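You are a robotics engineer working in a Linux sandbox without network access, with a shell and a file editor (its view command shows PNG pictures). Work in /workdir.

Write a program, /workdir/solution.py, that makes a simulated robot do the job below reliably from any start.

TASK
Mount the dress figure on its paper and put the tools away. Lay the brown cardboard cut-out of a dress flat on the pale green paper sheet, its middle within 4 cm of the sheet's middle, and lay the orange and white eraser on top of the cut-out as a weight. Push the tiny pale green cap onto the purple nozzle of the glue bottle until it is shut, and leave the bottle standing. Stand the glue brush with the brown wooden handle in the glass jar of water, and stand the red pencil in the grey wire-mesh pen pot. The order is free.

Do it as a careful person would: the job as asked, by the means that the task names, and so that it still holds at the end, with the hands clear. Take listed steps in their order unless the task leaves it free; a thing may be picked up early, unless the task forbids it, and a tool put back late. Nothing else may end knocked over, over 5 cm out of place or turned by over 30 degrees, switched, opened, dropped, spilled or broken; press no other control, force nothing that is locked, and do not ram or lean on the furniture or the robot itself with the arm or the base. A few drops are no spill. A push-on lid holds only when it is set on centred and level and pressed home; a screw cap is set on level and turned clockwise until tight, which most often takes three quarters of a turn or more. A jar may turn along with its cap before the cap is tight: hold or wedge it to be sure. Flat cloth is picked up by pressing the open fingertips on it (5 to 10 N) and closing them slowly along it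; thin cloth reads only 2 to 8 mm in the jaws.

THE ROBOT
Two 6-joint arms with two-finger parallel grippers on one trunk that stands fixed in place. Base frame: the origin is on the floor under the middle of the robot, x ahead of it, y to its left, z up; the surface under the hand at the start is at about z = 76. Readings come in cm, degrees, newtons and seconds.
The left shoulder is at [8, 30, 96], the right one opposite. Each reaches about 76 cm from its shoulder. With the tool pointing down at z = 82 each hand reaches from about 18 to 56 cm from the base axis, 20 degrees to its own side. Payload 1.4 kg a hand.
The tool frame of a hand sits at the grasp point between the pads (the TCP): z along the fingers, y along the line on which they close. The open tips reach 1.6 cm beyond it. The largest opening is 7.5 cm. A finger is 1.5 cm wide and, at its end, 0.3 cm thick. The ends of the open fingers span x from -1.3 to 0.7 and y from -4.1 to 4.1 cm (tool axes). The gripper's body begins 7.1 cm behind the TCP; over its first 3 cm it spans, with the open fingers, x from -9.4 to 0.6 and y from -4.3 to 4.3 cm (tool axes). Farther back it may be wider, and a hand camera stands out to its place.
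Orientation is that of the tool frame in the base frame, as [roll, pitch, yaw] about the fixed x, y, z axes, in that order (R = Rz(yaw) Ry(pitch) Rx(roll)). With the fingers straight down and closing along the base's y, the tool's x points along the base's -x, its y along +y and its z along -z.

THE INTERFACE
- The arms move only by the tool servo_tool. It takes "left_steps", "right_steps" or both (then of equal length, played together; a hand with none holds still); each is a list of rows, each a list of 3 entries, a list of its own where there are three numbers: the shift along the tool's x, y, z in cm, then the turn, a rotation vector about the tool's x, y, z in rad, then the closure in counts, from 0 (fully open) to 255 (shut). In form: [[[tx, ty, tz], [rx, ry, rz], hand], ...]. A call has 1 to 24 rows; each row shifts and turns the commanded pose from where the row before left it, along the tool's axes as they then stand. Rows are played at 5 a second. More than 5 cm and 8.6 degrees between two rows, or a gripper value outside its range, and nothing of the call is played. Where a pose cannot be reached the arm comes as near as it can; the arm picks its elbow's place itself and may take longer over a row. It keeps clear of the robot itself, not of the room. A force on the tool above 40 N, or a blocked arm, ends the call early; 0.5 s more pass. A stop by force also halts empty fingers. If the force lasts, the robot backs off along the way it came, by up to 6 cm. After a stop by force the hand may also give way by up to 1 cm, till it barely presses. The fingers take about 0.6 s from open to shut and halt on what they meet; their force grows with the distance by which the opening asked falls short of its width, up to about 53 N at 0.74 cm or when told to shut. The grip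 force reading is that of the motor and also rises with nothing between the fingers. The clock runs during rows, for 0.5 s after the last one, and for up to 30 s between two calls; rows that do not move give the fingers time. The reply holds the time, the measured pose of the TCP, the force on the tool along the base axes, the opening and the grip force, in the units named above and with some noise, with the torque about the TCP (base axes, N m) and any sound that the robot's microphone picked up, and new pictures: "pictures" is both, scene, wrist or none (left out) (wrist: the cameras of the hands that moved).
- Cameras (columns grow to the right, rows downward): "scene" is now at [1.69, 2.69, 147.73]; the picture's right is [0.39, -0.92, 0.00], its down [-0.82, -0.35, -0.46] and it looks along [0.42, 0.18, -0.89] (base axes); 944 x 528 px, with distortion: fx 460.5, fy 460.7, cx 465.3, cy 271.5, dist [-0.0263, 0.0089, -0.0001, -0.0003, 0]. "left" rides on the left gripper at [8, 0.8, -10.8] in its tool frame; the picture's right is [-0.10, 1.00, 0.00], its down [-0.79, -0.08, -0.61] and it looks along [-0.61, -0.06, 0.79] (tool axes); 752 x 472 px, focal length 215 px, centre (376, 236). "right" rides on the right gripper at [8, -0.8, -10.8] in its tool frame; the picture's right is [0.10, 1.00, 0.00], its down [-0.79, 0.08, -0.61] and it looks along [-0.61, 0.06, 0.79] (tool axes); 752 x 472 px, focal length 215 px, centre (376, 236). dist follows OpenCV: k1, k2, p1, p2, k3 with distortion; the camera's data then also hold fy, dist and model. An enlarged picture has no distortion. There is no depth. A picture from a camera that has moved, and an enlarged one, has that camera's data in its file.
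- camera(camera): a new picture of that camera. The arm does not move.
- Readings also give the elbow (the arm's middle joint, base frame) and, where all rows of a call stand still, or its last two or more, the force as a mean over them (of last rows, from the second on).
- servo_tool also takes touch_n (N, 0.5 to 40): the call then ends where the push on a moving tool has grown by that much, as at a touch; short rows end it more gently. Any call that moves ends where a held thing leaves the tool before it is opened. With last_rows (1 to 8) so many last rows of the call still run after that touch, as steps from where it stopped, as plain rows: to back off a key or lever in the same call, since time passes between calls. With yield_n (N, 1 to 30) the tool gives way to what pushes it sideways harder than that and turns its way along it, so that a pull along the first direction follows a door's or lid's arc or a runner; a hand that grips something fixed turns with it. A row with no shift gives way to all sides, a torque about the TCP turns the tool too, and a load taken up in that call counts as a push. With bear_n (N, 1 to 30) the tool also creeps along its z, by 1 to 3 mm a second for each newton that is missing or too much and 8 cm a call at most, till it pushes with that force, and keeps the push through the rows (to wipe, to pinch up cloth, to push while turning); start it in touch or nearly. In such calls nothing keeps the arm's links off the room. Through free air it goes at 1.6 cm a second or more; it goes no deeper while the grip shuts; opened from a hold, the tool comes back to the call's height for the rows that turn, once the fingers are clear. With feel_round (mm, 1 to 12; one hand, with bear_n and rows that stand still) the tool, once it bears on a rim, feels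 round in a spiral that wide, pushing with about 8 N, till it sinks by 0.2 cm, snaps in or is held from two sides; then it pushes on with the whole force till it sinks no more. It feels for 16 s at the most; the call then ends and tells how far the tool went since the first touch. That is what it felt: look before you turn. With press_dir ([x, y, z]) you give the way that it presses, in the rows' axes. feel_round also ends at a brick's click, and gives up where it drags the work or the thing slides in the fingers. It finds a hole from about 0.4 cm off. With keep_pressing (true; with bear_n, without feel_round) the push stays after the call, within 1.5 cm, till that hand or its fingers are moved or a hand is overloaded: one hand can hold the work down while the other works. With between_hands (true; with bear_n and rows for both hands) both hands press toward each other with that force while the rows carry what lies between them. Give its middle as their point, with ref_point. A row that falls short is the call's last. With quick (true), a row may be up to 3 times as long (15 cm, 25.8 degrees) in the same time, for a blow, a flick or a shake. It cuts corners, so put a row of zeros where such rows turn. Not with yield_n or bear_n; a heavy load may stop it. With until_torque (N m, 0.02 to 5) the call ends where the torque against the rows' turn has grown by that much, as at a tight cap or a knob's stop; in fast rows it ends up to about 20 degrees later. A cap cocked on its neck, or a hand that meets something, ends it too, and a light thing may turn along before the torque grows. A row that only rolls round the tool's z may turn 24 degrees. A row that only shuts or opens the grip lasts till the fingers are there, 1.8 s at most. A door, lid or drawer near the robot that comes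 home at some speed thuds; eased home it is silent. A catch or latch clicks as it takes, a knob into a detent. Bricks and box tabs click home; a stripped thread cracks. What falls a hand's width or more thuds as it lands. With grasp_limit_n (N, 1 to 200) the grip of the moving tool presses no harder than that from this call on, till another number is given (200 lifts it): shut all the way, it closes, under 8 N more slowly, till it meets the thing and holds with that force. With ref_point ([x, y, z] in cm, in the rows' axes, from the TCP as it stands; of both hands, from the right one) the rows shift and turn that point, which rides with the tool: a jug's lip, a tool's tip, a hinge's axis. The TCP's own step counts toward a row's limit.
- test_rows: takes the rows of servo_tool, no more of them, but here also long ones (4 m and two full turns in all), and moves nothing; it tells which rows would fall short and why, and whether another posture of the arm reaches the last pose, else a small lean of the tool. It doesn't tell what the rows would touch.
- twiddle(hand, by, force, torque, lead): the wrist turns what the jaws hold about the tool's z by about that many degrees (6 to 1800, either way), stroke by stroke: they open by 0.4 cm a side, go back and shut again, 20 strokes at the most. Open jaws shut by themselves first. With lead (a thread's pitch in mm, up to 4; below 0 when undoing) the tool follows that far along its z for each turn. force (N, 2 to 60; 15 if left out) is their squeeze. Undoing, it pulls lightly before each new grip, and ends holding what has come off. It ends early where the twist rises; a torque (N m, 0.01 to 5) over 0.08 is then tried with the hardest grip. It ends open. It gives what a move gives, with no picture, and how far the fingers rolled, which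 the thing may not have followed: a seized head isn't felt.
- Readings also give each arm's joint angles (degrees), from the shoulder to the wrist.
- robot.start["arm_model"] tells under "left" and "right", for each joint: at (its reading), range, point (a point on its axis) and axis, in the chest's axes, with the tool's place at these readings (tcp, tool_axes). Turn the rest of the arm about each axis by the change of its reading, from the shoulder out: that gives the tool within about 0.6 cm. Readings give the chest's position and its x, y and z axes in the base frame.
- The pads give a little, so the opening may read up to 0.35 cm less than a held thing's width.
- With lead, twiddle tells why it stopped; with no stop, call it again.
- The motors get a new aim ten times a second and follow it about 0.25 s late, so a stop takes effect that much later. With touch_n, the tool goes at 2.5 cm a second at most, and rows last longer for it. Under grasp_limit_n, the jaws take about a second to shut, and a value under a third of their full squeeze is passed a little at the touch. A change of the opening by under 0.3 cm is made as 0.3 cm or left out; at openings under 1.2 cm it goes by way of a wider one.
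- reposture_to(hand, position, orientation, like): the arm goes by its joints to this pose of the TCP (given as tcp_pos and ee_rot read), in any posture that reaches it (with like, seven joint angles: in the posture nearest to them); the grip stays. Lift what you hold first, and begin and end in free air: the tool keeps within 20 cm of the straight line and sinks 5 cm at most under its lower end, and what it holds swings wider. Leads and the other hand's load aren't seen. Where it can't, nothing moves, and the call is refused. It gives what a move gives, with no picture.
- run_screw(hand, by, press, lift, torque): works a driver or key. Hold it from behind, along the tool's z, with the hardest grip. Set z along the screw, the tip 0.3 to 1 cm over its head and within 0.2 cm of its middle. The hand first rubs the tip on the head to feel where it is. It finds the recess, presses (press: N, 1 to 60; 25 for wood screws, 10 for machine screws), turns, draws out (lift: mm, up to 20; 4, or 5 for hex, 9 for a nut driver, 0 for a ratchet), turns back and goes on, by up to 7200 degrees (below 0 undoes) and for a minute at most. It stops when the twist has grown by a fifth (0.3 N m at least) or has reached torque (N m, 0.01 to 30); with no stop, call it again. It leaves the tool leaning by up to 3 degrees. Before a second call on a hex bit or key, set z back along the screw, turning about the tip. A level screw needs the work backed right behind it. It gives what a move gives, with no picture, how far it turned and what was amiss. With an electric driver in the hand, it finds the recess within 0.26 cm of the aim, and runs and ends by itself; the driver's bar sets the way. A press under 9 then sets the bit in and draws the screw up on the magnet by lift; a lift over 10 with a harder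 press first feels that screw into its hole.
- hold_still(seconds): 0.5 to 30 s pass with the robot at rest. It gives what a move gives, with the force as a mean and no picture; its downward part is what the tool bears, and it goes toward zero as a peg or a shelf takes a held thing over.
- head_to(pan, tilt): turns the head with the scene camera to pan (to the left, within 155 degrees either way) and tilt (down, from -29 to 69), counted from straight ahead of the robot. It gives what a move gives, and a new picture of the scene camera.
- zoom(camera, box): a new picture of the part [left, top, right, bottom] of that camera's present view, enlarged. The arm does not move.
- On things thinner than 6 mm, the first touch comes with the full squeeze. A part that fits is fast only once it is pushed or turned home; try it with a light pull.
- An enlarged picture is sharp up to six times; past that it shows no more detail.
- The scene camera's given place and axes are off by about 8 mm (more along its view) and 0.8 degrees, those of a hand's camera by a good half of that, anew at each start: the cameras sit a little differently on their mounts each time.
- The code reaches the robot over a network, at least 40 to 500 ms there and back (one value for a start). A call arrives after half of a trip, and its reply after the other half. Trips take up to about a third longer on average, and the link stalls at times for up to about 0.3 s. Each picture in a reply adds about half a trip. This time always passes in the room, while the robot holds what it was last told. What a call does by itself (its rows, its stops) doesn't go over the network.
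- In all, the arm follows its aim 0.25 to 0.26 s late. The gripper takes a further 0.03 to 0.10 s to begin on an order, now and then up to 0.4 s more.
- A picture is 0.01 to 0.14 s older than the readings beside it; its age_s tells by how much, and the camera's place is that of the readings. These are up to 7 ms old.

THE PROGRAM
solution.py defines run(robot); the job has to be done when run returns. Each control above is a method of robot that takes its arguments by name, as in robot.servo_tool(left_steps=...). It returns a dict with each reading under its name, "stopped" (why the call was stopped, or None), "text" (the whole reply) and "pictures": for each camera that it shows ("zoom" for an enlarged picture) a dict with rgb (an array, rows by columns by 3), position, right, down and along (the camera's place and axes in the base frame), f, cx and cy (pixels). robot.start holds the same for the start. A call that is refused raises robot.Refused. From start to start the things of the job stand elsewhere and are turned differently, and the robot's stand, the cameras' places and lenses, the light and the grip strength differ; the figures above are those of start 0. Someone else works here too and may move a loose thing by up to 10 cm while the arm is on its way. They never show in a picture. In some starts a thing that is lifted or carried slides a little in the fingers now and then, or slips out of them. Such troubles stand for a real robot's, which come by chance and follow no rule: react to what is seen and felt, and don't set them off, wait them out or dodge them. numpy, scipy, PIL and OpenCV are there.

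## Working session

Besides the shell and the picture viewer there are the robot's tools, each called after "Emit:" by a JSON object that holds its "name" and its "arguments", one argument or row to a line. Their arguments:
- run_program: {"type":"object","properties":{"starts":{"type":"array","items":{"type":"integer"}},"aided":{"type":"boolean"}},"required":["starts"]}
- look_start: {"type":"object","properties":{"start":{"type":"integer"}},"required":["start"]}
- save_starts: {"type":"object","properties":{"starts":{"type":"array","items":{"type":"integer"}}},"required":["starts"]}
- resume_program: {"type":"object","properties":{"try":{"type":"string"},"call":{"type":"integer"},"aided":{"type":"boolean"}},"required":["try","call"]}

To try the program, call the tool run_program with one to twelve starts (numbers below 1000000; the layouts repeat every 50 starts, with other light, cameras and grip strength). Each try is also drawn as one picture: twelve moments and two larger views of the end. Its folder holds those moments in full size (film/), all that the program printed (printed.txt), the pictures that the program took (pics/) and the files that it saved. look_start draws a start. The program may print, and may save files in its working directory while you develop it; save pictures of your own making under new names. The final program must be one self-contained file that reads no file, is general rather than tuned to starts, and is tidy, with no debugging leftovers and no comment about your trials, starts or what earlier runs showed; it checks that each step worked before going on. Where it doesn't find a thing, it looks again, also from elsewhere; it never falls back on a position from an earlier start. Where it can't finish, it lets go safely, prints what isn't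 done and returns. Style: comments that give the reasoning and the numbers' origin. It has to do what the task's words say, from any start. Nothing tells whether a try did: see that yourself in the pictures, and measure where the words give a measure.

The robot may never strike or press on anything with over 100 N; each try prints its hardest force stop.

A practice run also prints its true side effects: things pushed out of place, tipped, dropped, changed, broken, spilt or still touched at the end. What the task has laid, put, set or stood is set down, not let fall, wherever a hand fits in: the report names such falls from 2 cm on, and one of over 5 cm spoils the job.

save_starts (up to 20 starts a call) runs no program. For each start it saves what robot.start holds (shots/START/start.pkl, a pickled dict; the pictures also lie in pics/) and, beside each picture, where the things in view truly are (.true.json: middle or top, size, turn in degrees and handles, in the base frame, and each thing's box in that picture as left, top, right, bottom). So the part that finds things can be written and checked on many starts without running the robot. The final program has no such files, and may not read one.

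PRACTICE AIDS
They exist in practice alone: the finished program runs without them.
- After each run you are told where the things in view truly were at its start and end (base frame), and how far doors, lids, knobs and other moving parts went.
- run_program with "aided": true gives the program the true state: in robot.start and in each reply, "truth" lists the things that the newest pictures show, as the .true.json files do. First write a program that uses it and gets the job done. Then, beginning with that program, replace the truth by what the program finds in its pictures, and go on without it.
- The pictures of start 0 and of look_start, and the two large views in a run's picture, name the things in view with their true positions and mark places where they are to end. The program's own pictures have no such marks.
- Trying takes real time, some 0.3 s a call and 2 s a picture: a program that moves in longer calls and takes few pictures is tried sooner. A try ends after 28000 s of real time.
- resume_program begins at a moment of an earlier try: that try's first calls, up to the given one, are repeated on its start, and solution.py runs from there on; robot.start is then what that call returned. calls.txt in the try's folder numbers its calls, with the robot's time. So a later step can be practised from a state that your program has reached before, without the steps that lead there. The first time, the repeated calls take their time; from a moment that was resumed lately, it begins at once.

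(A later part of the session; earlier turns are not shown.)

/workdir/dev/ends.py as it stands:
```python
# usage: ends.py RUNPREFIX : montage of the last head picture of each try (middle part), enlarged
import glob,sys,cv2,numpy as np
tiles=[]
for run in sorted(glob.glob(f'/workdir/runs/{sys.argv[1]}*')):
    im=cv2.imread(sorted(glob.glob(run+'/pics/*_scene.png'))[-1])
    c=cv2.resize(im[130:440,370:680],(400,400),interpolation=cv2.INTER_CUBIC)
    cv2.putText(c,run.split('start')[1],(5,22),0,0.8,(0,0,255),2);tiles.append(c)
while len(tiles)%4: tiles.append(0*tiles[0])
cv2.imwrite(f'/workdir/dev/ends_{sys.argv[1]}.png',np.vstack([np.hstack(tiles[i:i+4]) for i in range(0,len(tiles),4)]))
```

Emit:
{"name": "run_program", "arguments": {
  "starts": [509,510,511,512,513,514,515,516,517,518]
}}

```text
start 509: the program ran to its end; ended at 301 s after 147 calls; force stops 0; side effects: none; picture: runs/051_start509/film.png
truly, at the start (base frame, cm): cardboard dress cut-out middle [42.3, -10.6, 76.2], turned -7.0 degrees; green paper sheet middle [24.0, -12.0, 76.2], its own corners [[13.1, 2.6, 76.1], [13.9, -27.0, 77.0], [34.9, -26.3, 77.4], [34.1, 3.1, 76.1]], 100% lying open; eraser middle [52.7, -15.1, 76.6], turned 5.0 degrees; glue bottle middle [38.8, 7.3, 82.4], turned -106.0 degrees; glue brush middle [23.6, 21.4, 76.6], turned 95.0 degrees; brush water jar middle [56.2, 1.9, 80.4], turned 90.0 degrees; pencil middle [39.0, 31.3, 76.4], turned 92.0 degrees; pen pot middle [46.1, 19.3, 80.9], turned -7.0 degrees; masking tape roll middle [55.0, 35.0, 76.9], turned -90.0 degrees; glue bottle cap middle [28.0, 10.0, 77.1], turned -90.0 degrees; rolled paper rose middle [47.0, -53.5, 76.6], turned -90.0 degrees; rolled paper rose middle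 [53.5, -52.5, 76.6], turned -90.0 degrees; photo frame middle [67.6, 26.6, 76.5], turned -90.0 degrees; rolled paper rose middle [51.5, -57.5, 76.6], turned -90.0 degrees; wooden star middle [61.0, -52.2, 76.2], turned -80.0 degrees; ruler middle [71.5, -35.0, 76.1], turned -91.0 degrees
truly, at the end (base frame, cm): cardboard dress cut-out middle [24.1, -12.3, 76.2], turned -19.0 degrees; green paper sheet middle [24.0, -12.0, 76.1], its own corners [[13.1, 2.6, 76.1], [13.9, -27.0, 77.0], [34.9, -26.3, 77.4], [34.1, 3.1, 76.2]], 100% lying open; eraser middle [23.7, -12.0, 76.9], turned 80.0 degrees; glue bottle middle [38.8, 7.3, 82.4], turned -107.0 degrees; glue brush middle [56.3, -0.2, 84.3], turned 103.0 degrees; brush water jar middle [56.2, 1.9, 80.4], turned 90.0 degrees; pencil middle [46.5, 17.8, 83.6], turned -78.0 degrees; pen pot middle [46.1, 19.3, 80.9], turned -7.0 degrees; cardboard base middle [24.9, 59.8, 76.5], turned 0.0 degrees; lake photo middle [46.5, 61.5, 76.1], its own corners [[41.3, 64.1, 76.0], [42.1, 57.7, 76.0], [51.7, 58.9, 76.0], [50.9, 65.3, 76.0]], 100% lying open; rolled paper rose middle [47.0, -53.5, 76.6], turned -90.0 degrees; poppies photo middle [47.5, 71.0, 76.2], its own corners [[43.2, 74.9, 76.0], [42.2, 68.6, 76.0], [51.8, 67.1, 76.0], [52.8, 73.4, 76.0]], 100% lying open; rolled paper rose middle [51.5, -57.5, 76.6], turned -90.0 degrees
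truly, parts that move: glue gun switch slides from 0 (shut) to 7 (open) mm: 0 at the start, 0 to 0 on the way, 0 at the end; glue gun stand turns from 0 (shut) to 95 (open) degrees: 0.2 at the start, 0.2 to 0.2 on the way, 0.2 at the end; printer power key slides from 0 (shut) to 2 (open) mm: -0 at the start, -0 to -0 on the way, -0 at the end; printer print key slides from 0 (shut) to 2 (open) mm: -0 at the start, -0 to -0 on the way, -0 at the end; glue stick in the gun slides from 0 (shut) to 52 (open) mm: 0 at the start, 0 to 0 on the way, 0 at the end
Done: all five steps are checked.

start 510: the program ran to its end; ended at 384 s after 185 calls; force stops 0; side effects: none; picture: runs/051_start510/film.png
truly, at the start (base frame, cm): cardboard dress cut-out middle [40.0, -20.0, 76.2], turned 0.0 degrees; green paper sheet middle [24.0, -17.0, 76.2], its own corners [[13.1, -2.4, 76.1], [13.9, -32.0, 77.0], [34.9, -31.3, 77.4], [34.1, -1.9, 76.1]], 100% lying open; eraser middle [50.6, -19.6, 76.6], turned 9.0 degrees; glue bottle middle [38.3, -6.5, 82.4], turned 143.0 degrees; glue brush middle [40.3, 37.1, 76.6], turned 24.0 degrees; brush water jar middle [55.6, -9.4, 80.4], turned -11.0 degrees; pencil middle [25.5, 15.0, 76.4], turned 148.0 degrees; pen pot middle [46.8, 11.3, 80.9], turned -100.0 degrees; masking tape roll middle [55.0, 30.0, 76.9], turned -90.0 degrees; lake photo middle [46.5, 56.5, 76.1], its own corners [[41.3, 59.1, 76.0], [42.1, 52.7, 76.0], [51.7, 53.9, 76.0], [50.9, 60.3, 76.0]], 100% lying open; glue bottle cap middle [28.0, 5.0, 77.1], turned -90.0 degrees; cardboard strut middle [60.0, 51.0, 76.2], turned -102.0 degrees; cardboard base middle [24.9, 54.8, 76.5], turned 0.0 degrees; rolled paper rose middle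 [47.0, -58.5, 76.6], turned -90.0 degrees; photo frame middle [67.6, 21.6, 76.5], turned -90.0 degrees; rolled paper rose middle [53.5, -57.5, 76.6], turned -90.0 degrees
truly, at the end (base frame, cm): cardboard dress cut-out middle [24.2, -17.2, 76.2], turned 160.0 degrees; green paper sheet middle [24.0, -17.0, 76.1], its own corners [[13.0, -2.5, 76.1], [13.9, -32.1, 77.1], [34.9, -31.3, 77.4], [34.0, -1.9, 76.2]], 100% lying open; eraser middle [24.7, -15.8, 76.9], turned 53.0 degrees; glue bottle middle [38.2, -6.5, 82.4], turned 143.0 degrees; glue brush middle [57.2, -8.1, 84.3], turned -138.0 degrees; brush water jar middle [55.6, -9.4, 80.4], turned -11.0 degrees; pencil middle [47.5, 9.9, 83.5], turned 106.0 degrees; pen pot middle [46.8, 11.3, 80.9], turned -100.0 degrees; cardboard base middle [24.9, 54.8, 76.5], turned 0.0 degrees; lake photo middle [46.5, 56.5, 76.1], its own corners [[41.3, 59.1, 76.0], [42.1, 52.7, 76.0], [51.7, 53.9, 76.0], [50.9, 60.3, 76.0]], 100% lying open; rolled paper rose middle [47.0, -58.5, 76.6], turned -90.0 degrees; poppies photo middle [47.5, 66.0, 76.2], its own corners [[43.2, 69.9, 76.0], [42.2, 63.6, 76.0], [51.8, 62.1, 76.0], [52.8, 68.4, 76.0]], 100% lying open; rolled paper rose middle [51.5, -62.5, 76.6], turned -90.0 degrees
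truly, parts that move: printer power key slides from 0 (shut) to 2 (open) mm: -0 at the start, -0 to -0 on the way, -0 at the end; printer print key slides from 0 (shut) to 2 (open) mm: -0 at the start, -0 to -0 on the way, -0 at the end; glue gun stand turns from 0 (shut) to 95 (open) degrees: 0.2 at the start, 0.2 to 0.2 on the way, 0.2 at the end; glue stick in the gun slides from 0 (shut) to 52 (open) mm: 0 at the start, 0 to 0 on the way, 0 at the end; glue gun switch slides from 0 (shut) to 7 (open) mm: 0 at the start, 0 to 0 on the way, 0 at the end
Looking again: the pencil is not to be seen from above
Done: all five steps are checked.

start 511: the program ran to its end; ended at 307 s after 156 calls; force stops 0; side effects: none; picture: runs/051_start511/film.png
truly, at the start (base frame, cm): cardboard dress cut-out middle [44.8, -28.8, 76.2], turned 8.0 degrees; green paper sheet middle [29.0, -17.0, 76.2], its own corners [[18.1, -2.4, 76.1], [18.9, -32.0, 77.0], [39.9, -31.3, 77.4], [39.1, -1.9, 76.1]], 100% lying open; eraser middle [45.1, -11.5, 76.6], turned 31.0 degrees; glue bottle middle [46.9, -5.5, 82.4], turned -174.0 degrees; glue brush middle [31.0, 26.9, 76.6], turned 154.0 degrees; brush water jar middle [62.8, -7.3, 80.4], turned -169.0 degrees; pencil middle [52.5, 18.1, 76.4], turned -156.0 degrees; pen pot middle [60.2, 4.5, 80.9], turned -58.0 degrees; masking tape roll middle [60.0, 30.0, 76.9], turned -90.0 degrees; glue bottle cap middle [33.0, 5.0, 77.1], turned -90.0 degrees; cardboard base middle [29.9, 54.8, 76.5], turned 0.0 degrees; lake photo middle [51.5, 56.5, 76.1], its own corners [[46.3, 59.1, 76.0], [47.1, 52.7, 76.0], [56.7, 53.9, 76.0], [55.9, 60.3, 76.0]], 100% lying open; rolled paper rose middle [52.0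, -58.5, 76.6], turned -90.0 degrees; cardboard strut middle [65.0, 51.0, 76.2], turned -102.0 degrees; rolled paper rose middle [58.5, -57.5, 76.6], turned -90.0 degrees; photo frame middle [72.6, 21.6, 76.5], turned -90.0 degrees
truly, at the end (base frame, cm): cardboard dress cut-out middle [29.1, -16.9, 76.2], turned -92.0 degrees; green paper sheet middle [29.0, -17.0, 76.1], its own corners [[18.1, -2.5, 76.1], [18.9, -32.0, 77.0], [39.8, -31.4, 77.4], [39.1, -2.0, 76.1]], 100% lying open; eraser middle [27.6, -17.5, 76.9], turned -144.0 degrees; glue bottle middle [46.7, -5.6, 82.4], turned -174.0 degrees; glue brush middle [64.9, -7.1, 84.3], turned -165.0 degrees; brush water jar middle [62.8, -7.3, 80.4], turned -169.0 degrees; pencil middle [60.1, 3.0, 83.5], turned 94.0 degrees; pen pot middle [60.2, 4.5, 80.9], turned -58.0 degrees; cardboard base middle [29.9, 54.8, 76.5], turned 0.0 degrees; lake photo middle [51.5, 56.5, 76.1], its own corners [[46.3, 59.1, 76.0], [47.1, 52.7, 76.0], [56.7, 53.9, 76.0], [55.9, 60.3, 76.0]], 100% lying open; rolled paper rose middle [52.0, -58.5, 76.6], turned -90.0 degrees; poppies photo middle [52.5, 66.0, 76.2], its own corners [[48.2, 69.9, 76.0], [47.2, 63.6, 76.0], [56.8, 62.1, 76.0], [57.8, 68.4, 76.0]], 100% lying open
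truly, parts that move: printer power key slides from 0 (shut) to 2 (open) mm: -0 at the start, -0 to -0 on the way, -0 at the end; printer print key slides from 0 (shut) to 2 (open) mm: -0 at the start, -0 to -0 on the way, -0 at the end; printer lid turns from 0 (shut) to 105 (open) degrees: -0 at the start, -0 to -0 on the way, -0 at the end
Done: all five steps are checked.

start 512: the program ran to its end; ended at 265 s after 149 calls; force stops 0; side effects: none; picture: runs/051_start512/film.png
truly, at the start (base frame, cm): cardboard dress cut-out middle [52.6, -26.5, 76.2], turned 3.0 degrees; green paper sheet middle [34.0, -17.0, 76.2], its own corners [[23.1, -2.4, 76.1], [23.9, -32.0, 77.0], [44.9, -31.3, 77.4], [44.1, -1.9, 76.1]], 100% lying open; eraser middle [61.9, -21.3, 76.6], turned 126.0 degrees; glue bottle middle [32.2, 7.9, 82.4], turned 126.0 degrees; glue brush middle [54.4, 35.0, 76.6], turned 71.0 degrees; brush water jar middle [56.7, 1.3, 80.4], turned 100.0 degrees; pencil middle [38.4, 22.2, 76.4], turned 46.0 degrees; pen pot middle [69.1, 0.5, 80.9], turned -68.0 degrees; cardboard base middle [34.9, 54.8, 76.5], turned 0.0 degrees; glue bottle cap middle [38.0, 5.0, 77.1], turned -90.0 degrees; masking tape roll middle [65.0, 30.0, 76.9], turned -90.0 degrees; lake photo middle [56.5, 56.5, 76.1], its own corners [[51.3, 59.1, 76.0], [52.1, 52.7, 76.0], [61.7, 53.9, 76.0], [60.9, 60.3, 76.0]], 100% lying open; rolled paper rose middle [57.0, -58.5, 76.6], turned -90.0 degrees; rolled paper rose middle [63.5, -57.5, 76.6], turned -90.0 degrees; cardboard strut middle [70.0, 51.0, 76.2], turned -102.0 degrees; rolled paper rose middle [61.5, -62.5, 76.6], turned -90.0 degrees
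truly, at the end (base frame, cm): cardboard dress cut-out middle [33.6, -17.3, 76.2], turned -85.0 degrees; green paper sheet middle [34.0, -17.0, 76.2], its own corners [[23.1, -2.4, 76.1], [23.9, -32.0, 77.0], [44.9, -31.3, 77.4], [44.1, -1.8, 76.1]], 100% lying open; eraser middle [33.6, -17.6, 76.9], turned -8.0 degrees; glue bottle middle [32.2, 7.9, 82.4], turned 126.0 degrees; glue brush middle [57.4, -0.6, 84.3], turned 111.0 degrees; brush water jar middle [56.7, 1.3, 80.4], turned 100.0 degrees; pencil middle [70.2, 1.7, 83.6], turned 40.0 degrees; pen pot middle [69.1, 0.5, 80.9], turned -68.0 degrees; cardboard base middle [34.9, 54.8, 76.5], turned 0.0 degrees
truly, parts that move: glue gun stand turns from 0 (shut) to 95 (open) degrees: 0.2 at the start, 0.2 to 0.2 on the way, 0.2 at the end; printer print key slides from 0 (shut) to 2 (open) mm: -0 at the start, -0 to -0 on the way, -0 at the end; printer power key slides from 0 (shut) to 2 (open) mm: -0 at the start, -0 to -0 on the way, -0 at the end; printer lid turns from 0 (shut) to 105 (open) degrees: -0 at the start, -0 to -0 on the way, -0 at the end
Done: all five steps are checked.

start 513: the program ran to its end; ended at 276 s after 151 calls; force stops 0; side effects: none; picture: runs/051_start513/film.png
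truly, at the start (base frame, cm): cardboard dress cut-out middle [52.1, -25.3, 76.2], turned -92.0 degrees; green paper sheet middle [29.0, -12.0, 76.2], its own corners [[18.1, 2.6, 76.1], [18.9, -27.0, 77.0], [39.9, -26.3, 77.4], [39.1, 3.1, 76.1]], 100% lying open; eraser middle [59.9, -5.7, 76.6], turned -130.0 degrees; glue bottle middle [41.4, 11.1, 82.4], turned -81.0 degrees; glue brush middle [45.2, 39.6, 76.6], turned -105.0 degrees; brush water jar middle [48.9, -1.2, 80.4], turned -44.0 degrees; pencil middle [30.3, 19.9, 76.4], turned -124.0 degrees; pen pot middle [52.0, 18.0, 80.9], turned -95.0 degrees; masking tape roll middle [60.0, 35.0, 76.9], turned -90.0 degrees; glue bottle cap middle [33.0, 10.0, 77.1], turned -90.0 degrees; rolled paper rose middle [52.0, -53.5, 76.6], turned -90.0 degrees; rolled paper rose middle [58.5, -52.5, 76.6], turned -90.0 degrees; cardboard base middle [29.9, 59.8, 76.5], turned 0.0 degrees; rolled paper rose middle [56.5, -57.5, 76.6], turned -90.0 degrees; photo frame middle [72.6, 26.6, 76.5], turned -90.0 degrees; lake photo middle [51.5, 61.5, 76.1], its own corners [[46.3, 64.1, 76.0], [47.1, 57.7, 76.0], [56.7, 58.9, 76.0], [55.9, 65.3, 76.0]], 100% lying open
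truly, at the end (base frame, cm): cardboard dress cut-out middle [28.9, -12.0, 76.2], turned -150.0 degrees; green paper sheet middle [29.0, -12.0, 76.1], its own corners [[18.1, 2.6, 76.2], [18.9, -27.0, 77.0], [39.9, -26.3, 77.4], [39.1, 3.1, 76.1]], 100% lying open; eraser middle [29.1, -12.4, 76.9], turned -50.0 degrees; glue bottle middle [41.4, 11.1, 82.4], turned -81.0 degrees; glue brush middle [51.0, -1.0, 84.3], turned -167.0 degrees; brush water jar middle [48.9, -1.2, 80.4], turned -44.0 degrees; pencil middle [52.1, 16.5, 83.5], turned 102.0 degrees; pen pot middle [52.0, 18.0, 80.9], turned -95.0 degrees; cardboard base middle [29.9, 59.8, 76.5], turned 0.0 degrees; lake photo middle [51.5, 61.5, 76.1], its own corners [[46.3, 64.1, 76.0], [47.1, 57.7, 76.0], [56.7, 58.9, 76.0], [55.9, 65.3, 76.0]], 100% lying open; rolled paper rose middle [52.0, -53.5, 76.6], turned -90.0 degrees
truly, parts that move: glue gun stand turns from 0 (shut) to 95 (open) degrees: 0.2 at the start, 0.2 to 0.2 on the way, 0.2 at the end; printer power key slides from 0 (shut) to 2 (open) mm: -0 at the start, -0 to -0 on the way, -0 at the end; printer print key slides from 0 (shut) to 2 (open) mm: -0 at the start, -0 to -0 on the way, -0 at the end
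Done: all five steps are checked.

start 514: the program ran to its end; ended at 339 s after 180 calls; force stops 0; side effects: none; picture: runs/051_start514/film.png
truly, at the start (base frame, cm): cardboard dress cut-out middle [56.6, -26.8, 76.2], turned -51.0 degrees; green paper sheet middle [34.0, -12.0, 76.2], its own corners [[23.1, 2.6, 76.1], [23.9, -27.0, 77.0], [44.9, -26.3, 77.4], [44.1, 3.1, 76.1]], 100% lying open; eraser middle [66.7, -11.0, 76.6], turned 1.0 degrees; glue bottle middle [48.0, -1.1, 82.4], turned -132.0 degrees; glue brush middle [33.4, 29.4, 76.6], turned 158.0 degrees; brush water jar middle [53.3, 8.2, 80.4], turned 119.0 degrees; pencil middle [36.7, 16.2, 76.4], turned 0.0 degrees; pen pot middle [55.4, 20.0, 80.9], turned 63.0 degrees; glue bottle cap middle [38.0, 10.0, 77.1], turned -90.0 degrees; masking tape roll middle [65.0, 35.0, 76.9], turned -90.0 degrees; rolled paper rose middle [57.0, -53.5, 76.6], turned -90.0 degrees; cardboard base middle [34.9, 59.8, 76.5], turned 0.0 degrees; rolled paper rose middle [63.5, -52.5, 76.6], turned -90.0 degrees; rolled paper rose middle [61.5, -57.5, 76.6], turned -90.0 degrees; lake photo middle [56.5, 61.5, 76.1], its own corners [[51.3, 64.1, 76.0], [52.1, 57.7, 76.0], [61.7, 58.9, 76.0], [60.9, 65.3, 76.0]], 100% lying open; photo frame middle [77.6, 26.6, 76.5], turned -90.0 degrees
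truly, at the end (base frame, cm): cardboard dress cut-out middle [34.0, -12.1, 76.2], turned -59.0 degrees; green paper sheet middle [34.0, -11.9, 76.1], its own corners [[23.1, 2.7, 76.1], [23.9, -26.9, 77.0], [44.9, -26.2, 77.4], [44.1, 3.2, 76.1]], 100% lying open; eraser middle [33.1, -11.5, 76.9], turned 95.0 degrees; glue bottle middle [48.0, -1.1, 82.4], turned -132.0 degrees; glue brush middle [55.0, 7.0, 84.3], turned 149.0 degrees; brush water jar middle [53.3, 8.2, 80.4], turned 119.0 degrees; pencil middle [55.2, 18.4, 83.5], turned 105.0 degrees; pen pot middle [55.4, 20.0, 80.9], turned 63.0 degrees; cardboard base middle [34.9, 59.8, 76.5], turned 0.0 degrees
truly, parts that move: glue gun stand turns from 0 (shut) to 95 (open) degrees: 0.2 at the start, 0.2 to 0.2 on the way, 0.2 at the end; glue gun trigger slides from 0 (shut) to 11 (open) mm: -0 at the start, -0 to -0 on the way, -0 at the end; printer print key slides from 0 (shut) to 2 (open) mm: -0 at the start, -0 to -0 on the way, -0 at the end; printer power key slides from 0 (shut) to 2 (open) mm: -0 at the start, -0 to -0 on the way, -0 at the end
Looking again: the eraser is not to be seen from above
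Done: all five steps are checked.

start 515: the program ran to its end; ended at 366 s after 181 calls; force stops 0; side effects: none; picture: runs/051_start515/film.png
truly, at the start (base frame, cm): cardboard dress cut-out middle [50.1, -22.0, 76.2], turned 29.0 degrees; green paper sheet middle [29.0, -12.0, 76.2], its own corners [[18.1, 2.6, 76.1], [18.9, -27.0, 77.0], [39.9, -26.3, 77.4], [39.1, 3.1, 76.1]], 100% lying open; eraser middle [58.1, -6.3, 76.6], turned -65.0 degrees; glue bottle middle [43.0, -3.0, 82.4], turned 149.0 degrees; glue brush middle [32.7, 43.8, 76.6], turned -12.0 degrees; brush water jar middle [65.2, -1.9, 80.4], turned -87.0 degrees; pencil middle [49.8, 15.1, 76.4], turned -141.0 degrees; pen pot middle [66.8, 8.9, 80.9], turned 105.0 degrees; masking tape roll middle [60.0, 35.0, 76.9], turned -90.0 degrees; glue bottle cap middle [33.0, 10.0, 77.1], turned -90.0 degrees; rolled paper rose middle [52.0, -53.5, 76.6], turned -90.0 degrees; rolled paper rose middle [58.5, -52.5, 76.6], turned -90.0 degrees; cardboard base middle [29.9, 59.8, 76.5], turned 0.0 degrees; rolled paper rose middle [56.5, -57.5, 76.6], turned -90.0 degrees; photo frame middle [72.6, 26.6, 76.5], turned -90.0 degrees; lake photo middle [51.5, 61.5, 76.1], its own corners [[46.3, 64.1, 76.0], [47.1, 57.7, 76.0], [56.7, 58.9, 76.0], [55.9, 65.3, 76.0]], 100% lying open
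truly, at the end (base frame, cm): cardboard dress cut-out middle [29.6, -11.6, 76.2], turned 141.0 degrees; green paper sheet middle [29.4, -11.7, 76.1], its own corners [[18.8, 3.0, 76.1], [19.1, -26.5, 77.0], [40.1, -26.2, 77.4], [39.8, 3.2, 76.2]], 100% lying open; eraser middle [30.9, -11.3, 76.9], turned -9.0 degrees; glue bottle middle [43.0, -3.0, 82.4], turned 150.0 degrees; glue brush middle [67.2, -2.2, 84.3], turned 163.0 degrees; brush water jar middle [65.2, -1.9, 80.4], turned -87.0 degrees; pencil middle [67.9, 7.7, 83.5], turned -46.0 degrees; pen pot middle [66.8, 8.9, 80.9], turned 105.0 degrees; cardboard base middle [29.9, 59.8, 76.5], turned 0.0 degrees; rolled paper rose middle [52.0, -53.5, 76.6], turned -90.0 degrees; lake photo middle [51.5, 61.5, 76.1], its own corners [[46.3, 64.1, 76.0], [47.1, 57.7, 76.0], [56.7, 58.9, 76.0], [55.9, 65.3, 76.0]], 100% lying open
truly, parts that move: glue gun stand turns from 0 (shut) to 95 (open) degrees: 0.2 at the start, 0.2 to 0.2 on the way, 0.2 at the end; printer print key slides from 0 (shut) to 2 (open) mm: -0 at the start, -0 to -0 on the way, -0 at the end; printer power key slides from 0 (shut) to 2 (open) mm: -0 at the start, -0 to -0 on the way, -0 at the end; printer lid turns from 0 (shut) to 105 (open) degrees: -0 at the start, -0 to -0 on the way, -0 at the end; glue stick in the gun slides from 0 (shut) to 52 (open) mm: 0 at the start, 0 to 0 on the way, 0 at the end; glue gun trigger slides from 0 (shut) to 11 (open) mm: -0 at the start, -0 to -0 on the way, -0 at the end
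Done: all five steps are checked.

start 516: the program ran to its end; ended at 409 s after 224 calls; force stops 0; side effects: none; picture: runs/051_start516/film.png
truly, at the start (base frame, cm): cardboard dress cut-out middle [42.4, -20.1, 76.2], turned -7.0 degrees; green paper sheet middle [24.0, -12.0, 76.2], its own corners [[13.1, 2.6, 76.1], [13.9, -27.0, 77.0], [34.9, -26.3, 77.4], [34.1, 3.1, 76.1]], 100% lying open; eraser middle [51.3, -12.9, 76.6], turned -89.0 degrees; glue bottle middle [44.5, -1.6, 82.4], turned 63.0 degrees; glue brush middle [22.9, 20.9, 76.6], turned 42.0 degrees; brush water jar middle [57.9, -0.8, 80.4], turned 125.0 degrees; pencil middle [42.1, 24.5, 76.4], turned -159.0 degrees; pen pot middle [56.9, 11.6, 80.9], turned 44.0 degrees; masking tape roll middle [55.0, 35.0, 76.9], turned -90.0 degrees; glue bottle cap middle [28.0, 10.0, 77.1], turned -90.0 degrees; rolled paper rose middle [47.0, -53.5, 76.6], turned -90.0 degrees; rolled paper rose middle [53.5, -52.5, 76.6], turned -90.0 degrees; photo frame middle [67.6, 26.6, 76.5], turned -90.0 degrees; rolled paper rose middle [51.5, -57.5, 76.6], turned -90.0 degrees; wooden star middle [61.0, -52.2, 76.2], turned -80.0 degrees; ruler middle [71.5, -35.0, 76.1], turned -91.0 degrees
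truly, at the end (base frame, cm): cardboard dress cut-out middle [24.0, -12.4, 76.2], turned -31.0 degrees; green paper sheet middle [24.0, -12.0, 76.1], its own corners [[13.1, 2.6, 76.1], [13.9, -27.0, 77.0], [34.8, -26.3, 77.4], [34.1, 3.1, 76.2]], 100% lying open; eraser middle [24.0, -12.1, 76.9], turned 57.0 degrees; glue bottle middle [44.4, -1.7, 82.4], turned 63.0 degrees; glue brush middle [59.7, -1.9, 84.3], turned 144.0 degrees; brush water jar middle [57.9, -0.8, 80.4], turned 125.0 degrees; pencil middle [57.4, 10.2, 83.4], turned 105.0 degrees; pen pot middle [56.9, 11.6, 80.9], turned 44.0 degrees; cardboard base middle [24.9, 59.8, 76.5], turned 0.0 degrees; lake photo middle [46.5, 61.5, 76.1], its own corners [[41.3, 64.1, 76.0], [42.1, 57.7, 76.0], [51.7, 58.9, 76.0], [50.9, 65.3, 76.0]], 100% lying open; rolled paper rose middle [47.0, -53.5, 76.6], turned -90.0 degrees; poppies photo middle [47.5, 71.0, 76.2], its own corners [[43.2, 74.9, 76.0], [42.2, 68.6, 76.0], [51.8, 67.1, 76.0], [52.8, 73.4, 76.0]], 100% lying open; rolled paper rose middle [51.5, -57.5, 76.6], turned -90.0 degrees
truly, parts that move: glue gun stand turns from 0 (shut) to 95 (open) degrees: 0.2 at the start, 0.2 to 0.2 on the way, 0.2 at the end; printer power key slides from 0 (shut) to 2 (open) mm: -0 at the start, -0 to -0 on the way, -0 at the end; printer print key slides from 0 (shut) to 2 (open) mm: -0 at the start, -0 to -0 on the way, -0 at the end; glue stick in the gun slides from 0 (shut) to 52 (open) mm: 0 at the start, 0 to 0 on the way, 0 at the end; printer lid turns from 0 (shut) to 105 (open) degrees: -0 at the start, -0 to -0 on the way, -0 at the end; glue gun switch slides from 0 (shut) to 7 (open) mm: 0 at the start, 0 to 0 on the way, 0 at the end
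Looking again: the brush is not to be seen from above
Looking again: stopped in row 7 (left hand): the held thing left the tool; the commanded pose is now the measured one
Done: all five steps are checked.

start 517: the program ran to its end; ended at 277 s after 151 calls; force stops 0; side effects: none; picture: runs/051_start517/film.png
truly, at the start (base frame, cm): cardboard dress cut-out middle [47.3, -25.2, 76.2], turned 126.0 degrees; green paper sheet middle [24.0, -12.0, 76.2], its own corners [[13.1, 2.6, 76.1], [13.9, -27.0, 77.0], [34.9, -26.3, 77.4], [34.1, 3.1, 76.1]], 100% lying open; eraser middle [52.5, -13.4, 76.6], turned 37.0 degrees; glue bottle middle [44.0, 7.6, 82.4], turned 173.0 degrees; glue brush middle [25.3, 30.0, 76.6], turned 118.0 degrees; brush water jar middle [42.2, -8.2, 80.4], turned -68.0 degrees; pencil middle [40.6, 21.5, 76.4], turned 22.0 degrees; pen pot middle [56.6, 2.3, 80.9], turned -9.0 degrees; masking tape roll middle [55.0, 35.0, 76.9], turned -90.0 degrees; glue bottle cap middle [28.0, 10.0, 77.1], turned -90.0 degrees; rolled paper rose middle [47.0, -53.5, 76.6], turned -90.0 degrees; rolled paper rose middle [53.5, -52.5, 76.6], turned -90.0 degrees; photo frame middle [67.6, 26.6, 76.5], turned -90.0 degrees; rolled paper rose middle [51.5, -57.5, 76.6], turned -90.0 degrees; wooden star middle [61.0, -52.2, 76.2], turned -80.0 degrees; lake photo middle [46.5, 61.5, 76.1], its own corners [[41.3, 64.1, 76.0], [42.1, 57.7, 76.0], [51.7, 58.9, 76.0], [50.9, 65.3, 76.0]], 100% lying open
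truly, at the end (base frame, cm): cardboard dress cut-out middle [24.0, -12.0, 76.2], turned 158.0 degrees; green paper sheet middle [23.6, -11.8, 76.2], its own corners [[12.7, 2.7, 76.0], [13.4, -26.8, 77.1], [34.4, -26.2, 77.4], [33.7, 3.3, 76.2]], 100% lying open; eraser middle [24.4, -10.6, 76.9], turned 79.0 degrees; glue bottle middle [44.0, 7.6, 82.4], turned 173.0 degrees; glue brush middle [42.1, -6.1, 84.4], turned -96.0 degrees; brush water jar middle [42.2, -8.2, 80.4], turned -68.0 degrees; pencil middle [56.8, 0.7, 83.6], turned -80.0 degrees; pen pot middle [56.6, 2.3, 80.9], turned -9.0 degrees; cardboard base middle [24.9, 59.8, 76.5], turned 0.0 degrees; lake photo middle [46.5, 61.5, 76.1], its own corners [[41.3, 64.1, 76.0], [42.1, 57.7, 76.0], [51.7, 58.9, 76.0], [50.9, 65.3, 76.0]], 100% lying open; rolled paper rose middle [47.0, -53.5, 76.6], turned -90.0 degrees; poppies photo middle [47.5, 71.0, 76.2], its own corners [[43.2, 74.9, 76.0], [42.2, 68.6, 76.0], [51.8, 67.1, 76.0], [52.8, 73.4, 76.0]], 100% lying open; rolled paper rose middle [51.5, -57.5, 76.6], turned -90.0 degrees
truly, parts that move: printer power key slides from 0 (shut) to 2 (open) mm: -0 at the start, -0 to -0 on the way, -0 at the end; glue gun stand turns from 0 (shut) to 95 (open) degrees: 0.2 at the start, 0.2 to 0.2 on the way, 0.2 at the end; printer print key slides from 0 (shut) to 2 (open) mm: -0 at the start, -0 to -0 on the way, -0 at the end; glue stick in the gun slides from 0 (shut) to 52 (open) mm: 0 at the start, 0 to 0 on the way, 0 at the end; glue gun switch slides from 0 (shut) to 7 (open) mm: 0 at the start, 0 to 0 on the way, 0 at the end; glue gun trigger slides from 0 (shut) to 11 (open) mm: -0 at the start, -0 to -0 on the way, -0 at the end
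Looking again: the cut-out is not to be seen from above
Done: all five steps are checked.

start 518: the program ran to its end; ended at 426 s after 210 calls; force stops 0; side effects: none; picture: runs/051_start518/film.png
truly, at the start (base frame, cm): cardboard dress cut-out middle [49.8, -27.9, 76.2], turned -136.0 degrees; green paper sheet middle [29.0, -17.0, 76.2], its own corners [[18.1, -2.4, 76.1], [18.9, -32.0, 77.0], [39.9, -31.3, 77.4], [39.1, -1.9, 76.1]], 100% lying open; eraser middle [63.8, -16.1, 76.6], turned 89.0 degrees; glue bottle middle [44.6, -3.3, 82.4], turned 140.0 degrees; glue brush middle [45.8, 22.2, 76.6], turned -1.0 degrees; brush water jar middle [56.1, -13.5, 80.4], turned -117.0 degrees; pencil middle [37.5, 14.1, 76.4], turned 144.0 degrees; pen pot middle [60.9, 1.3, 80.9], turned -30.0 degrees; masking tape roll middle [60.0, 30.0, 76.9], turned -90.0 degrees; glue bottle cap middle [33.0, 5.0, 77.1], turned -90.0 degrees; cardboard base middle [29.9, 54.8, 76.5], turned 0.0 degrees; lake photo middle [51.5, 56.5, 76.1], its own corners [[46.3, 59.1, 76.0], [47.1, 52.7, 76.0], [56.7, 53.9, 76.0], [55.9, 60.3, 76.0]], 100% lying open; rolled paper rose middle [52.0, -58.5, 76.6], turned -90.0 degrees; cardboard strut middle [65.0, 51.0, 76.2], turned -102.0 degrees; rolled paper rose middle [58.5, -57.5, 76.6], turned -90.0 degrees; photo frame middle [72.6, 21.6, 76.5], turned -90.0 degrees
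truly, at the end (base frame, cm): cardboard dress cut-out middle [28.7, -17.5, 76.2], turned -93.0 degrees; green paper sheet middle [29.0, -17.0, 76.1], its own corners [[18.1, -2.4, 76.1], [18.8, -32.0, 77.0], [39.8, -31.4, 77.4], [39.1, -1.9, 76.1]], 100% lying open; eraser middle [26.1, -16.0, 76.9], turned 150.0 degrees; glue bottle middle [44.5, -3.4, 82.4], turned 140.0 degrees; glue brush middle [57.8, -12.3, 84.3], turned -147.0 degrees; brush water jar middle [56.1, -13.5, 80.4], turned -117.0 degrees; pencil middle [61.7, -0.1, 83.5], turned 126.0 degrees; pen pot middle [60.9, 1.3, 80.9], turned -30.0 degrees; cardboard base middle [29.9, 54.8, 76.5], turned 0.0 degrees; rolled paper rose middle [52.0, -58.5, 76.6], turned -90.0 degrees; lake photo middle [51.5, 56.5, 76.1], its own corners [[46.3, 59.1, 76.0], [47.1, 52.7, 76.0], [56.7, 53.9, 76.0], [55.9, 60.3, 76.0]], 100% lying open
truly, parts that move: glue gun stand turns from 0 (shut) to 95 (open) degrees: 0.2 at the start, 0.2 to 0.2 on the way, 0.2 at the end; printer power key slides from 0 (shut) to 2 (open) mm: -0 at the start, -0 to -0 on the way, -0 at the end; glue gun trigger slides from 0 (shut) to 11 (open) mm: -0 at the start, -0 to -0 on the way, -0 at the end; printer print key slides from 0 (shut) to 2 (open) mm: -0 at the start, -0 to -0 on the way, -0 at the end; printer lid turns from 0 (shut) to 105 (open) degrees: -0 at the start, -0 to -0 on the way, -0 at the end
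Done: all five steps are checked.
```

```bash
cd /workdir && cp solution.py dev/final_051.py && rm -rf dev/parts_051 && cp -r dev/parts dev/parts_051
python3 dev/ends.py 051
```

```text
(no output)
```

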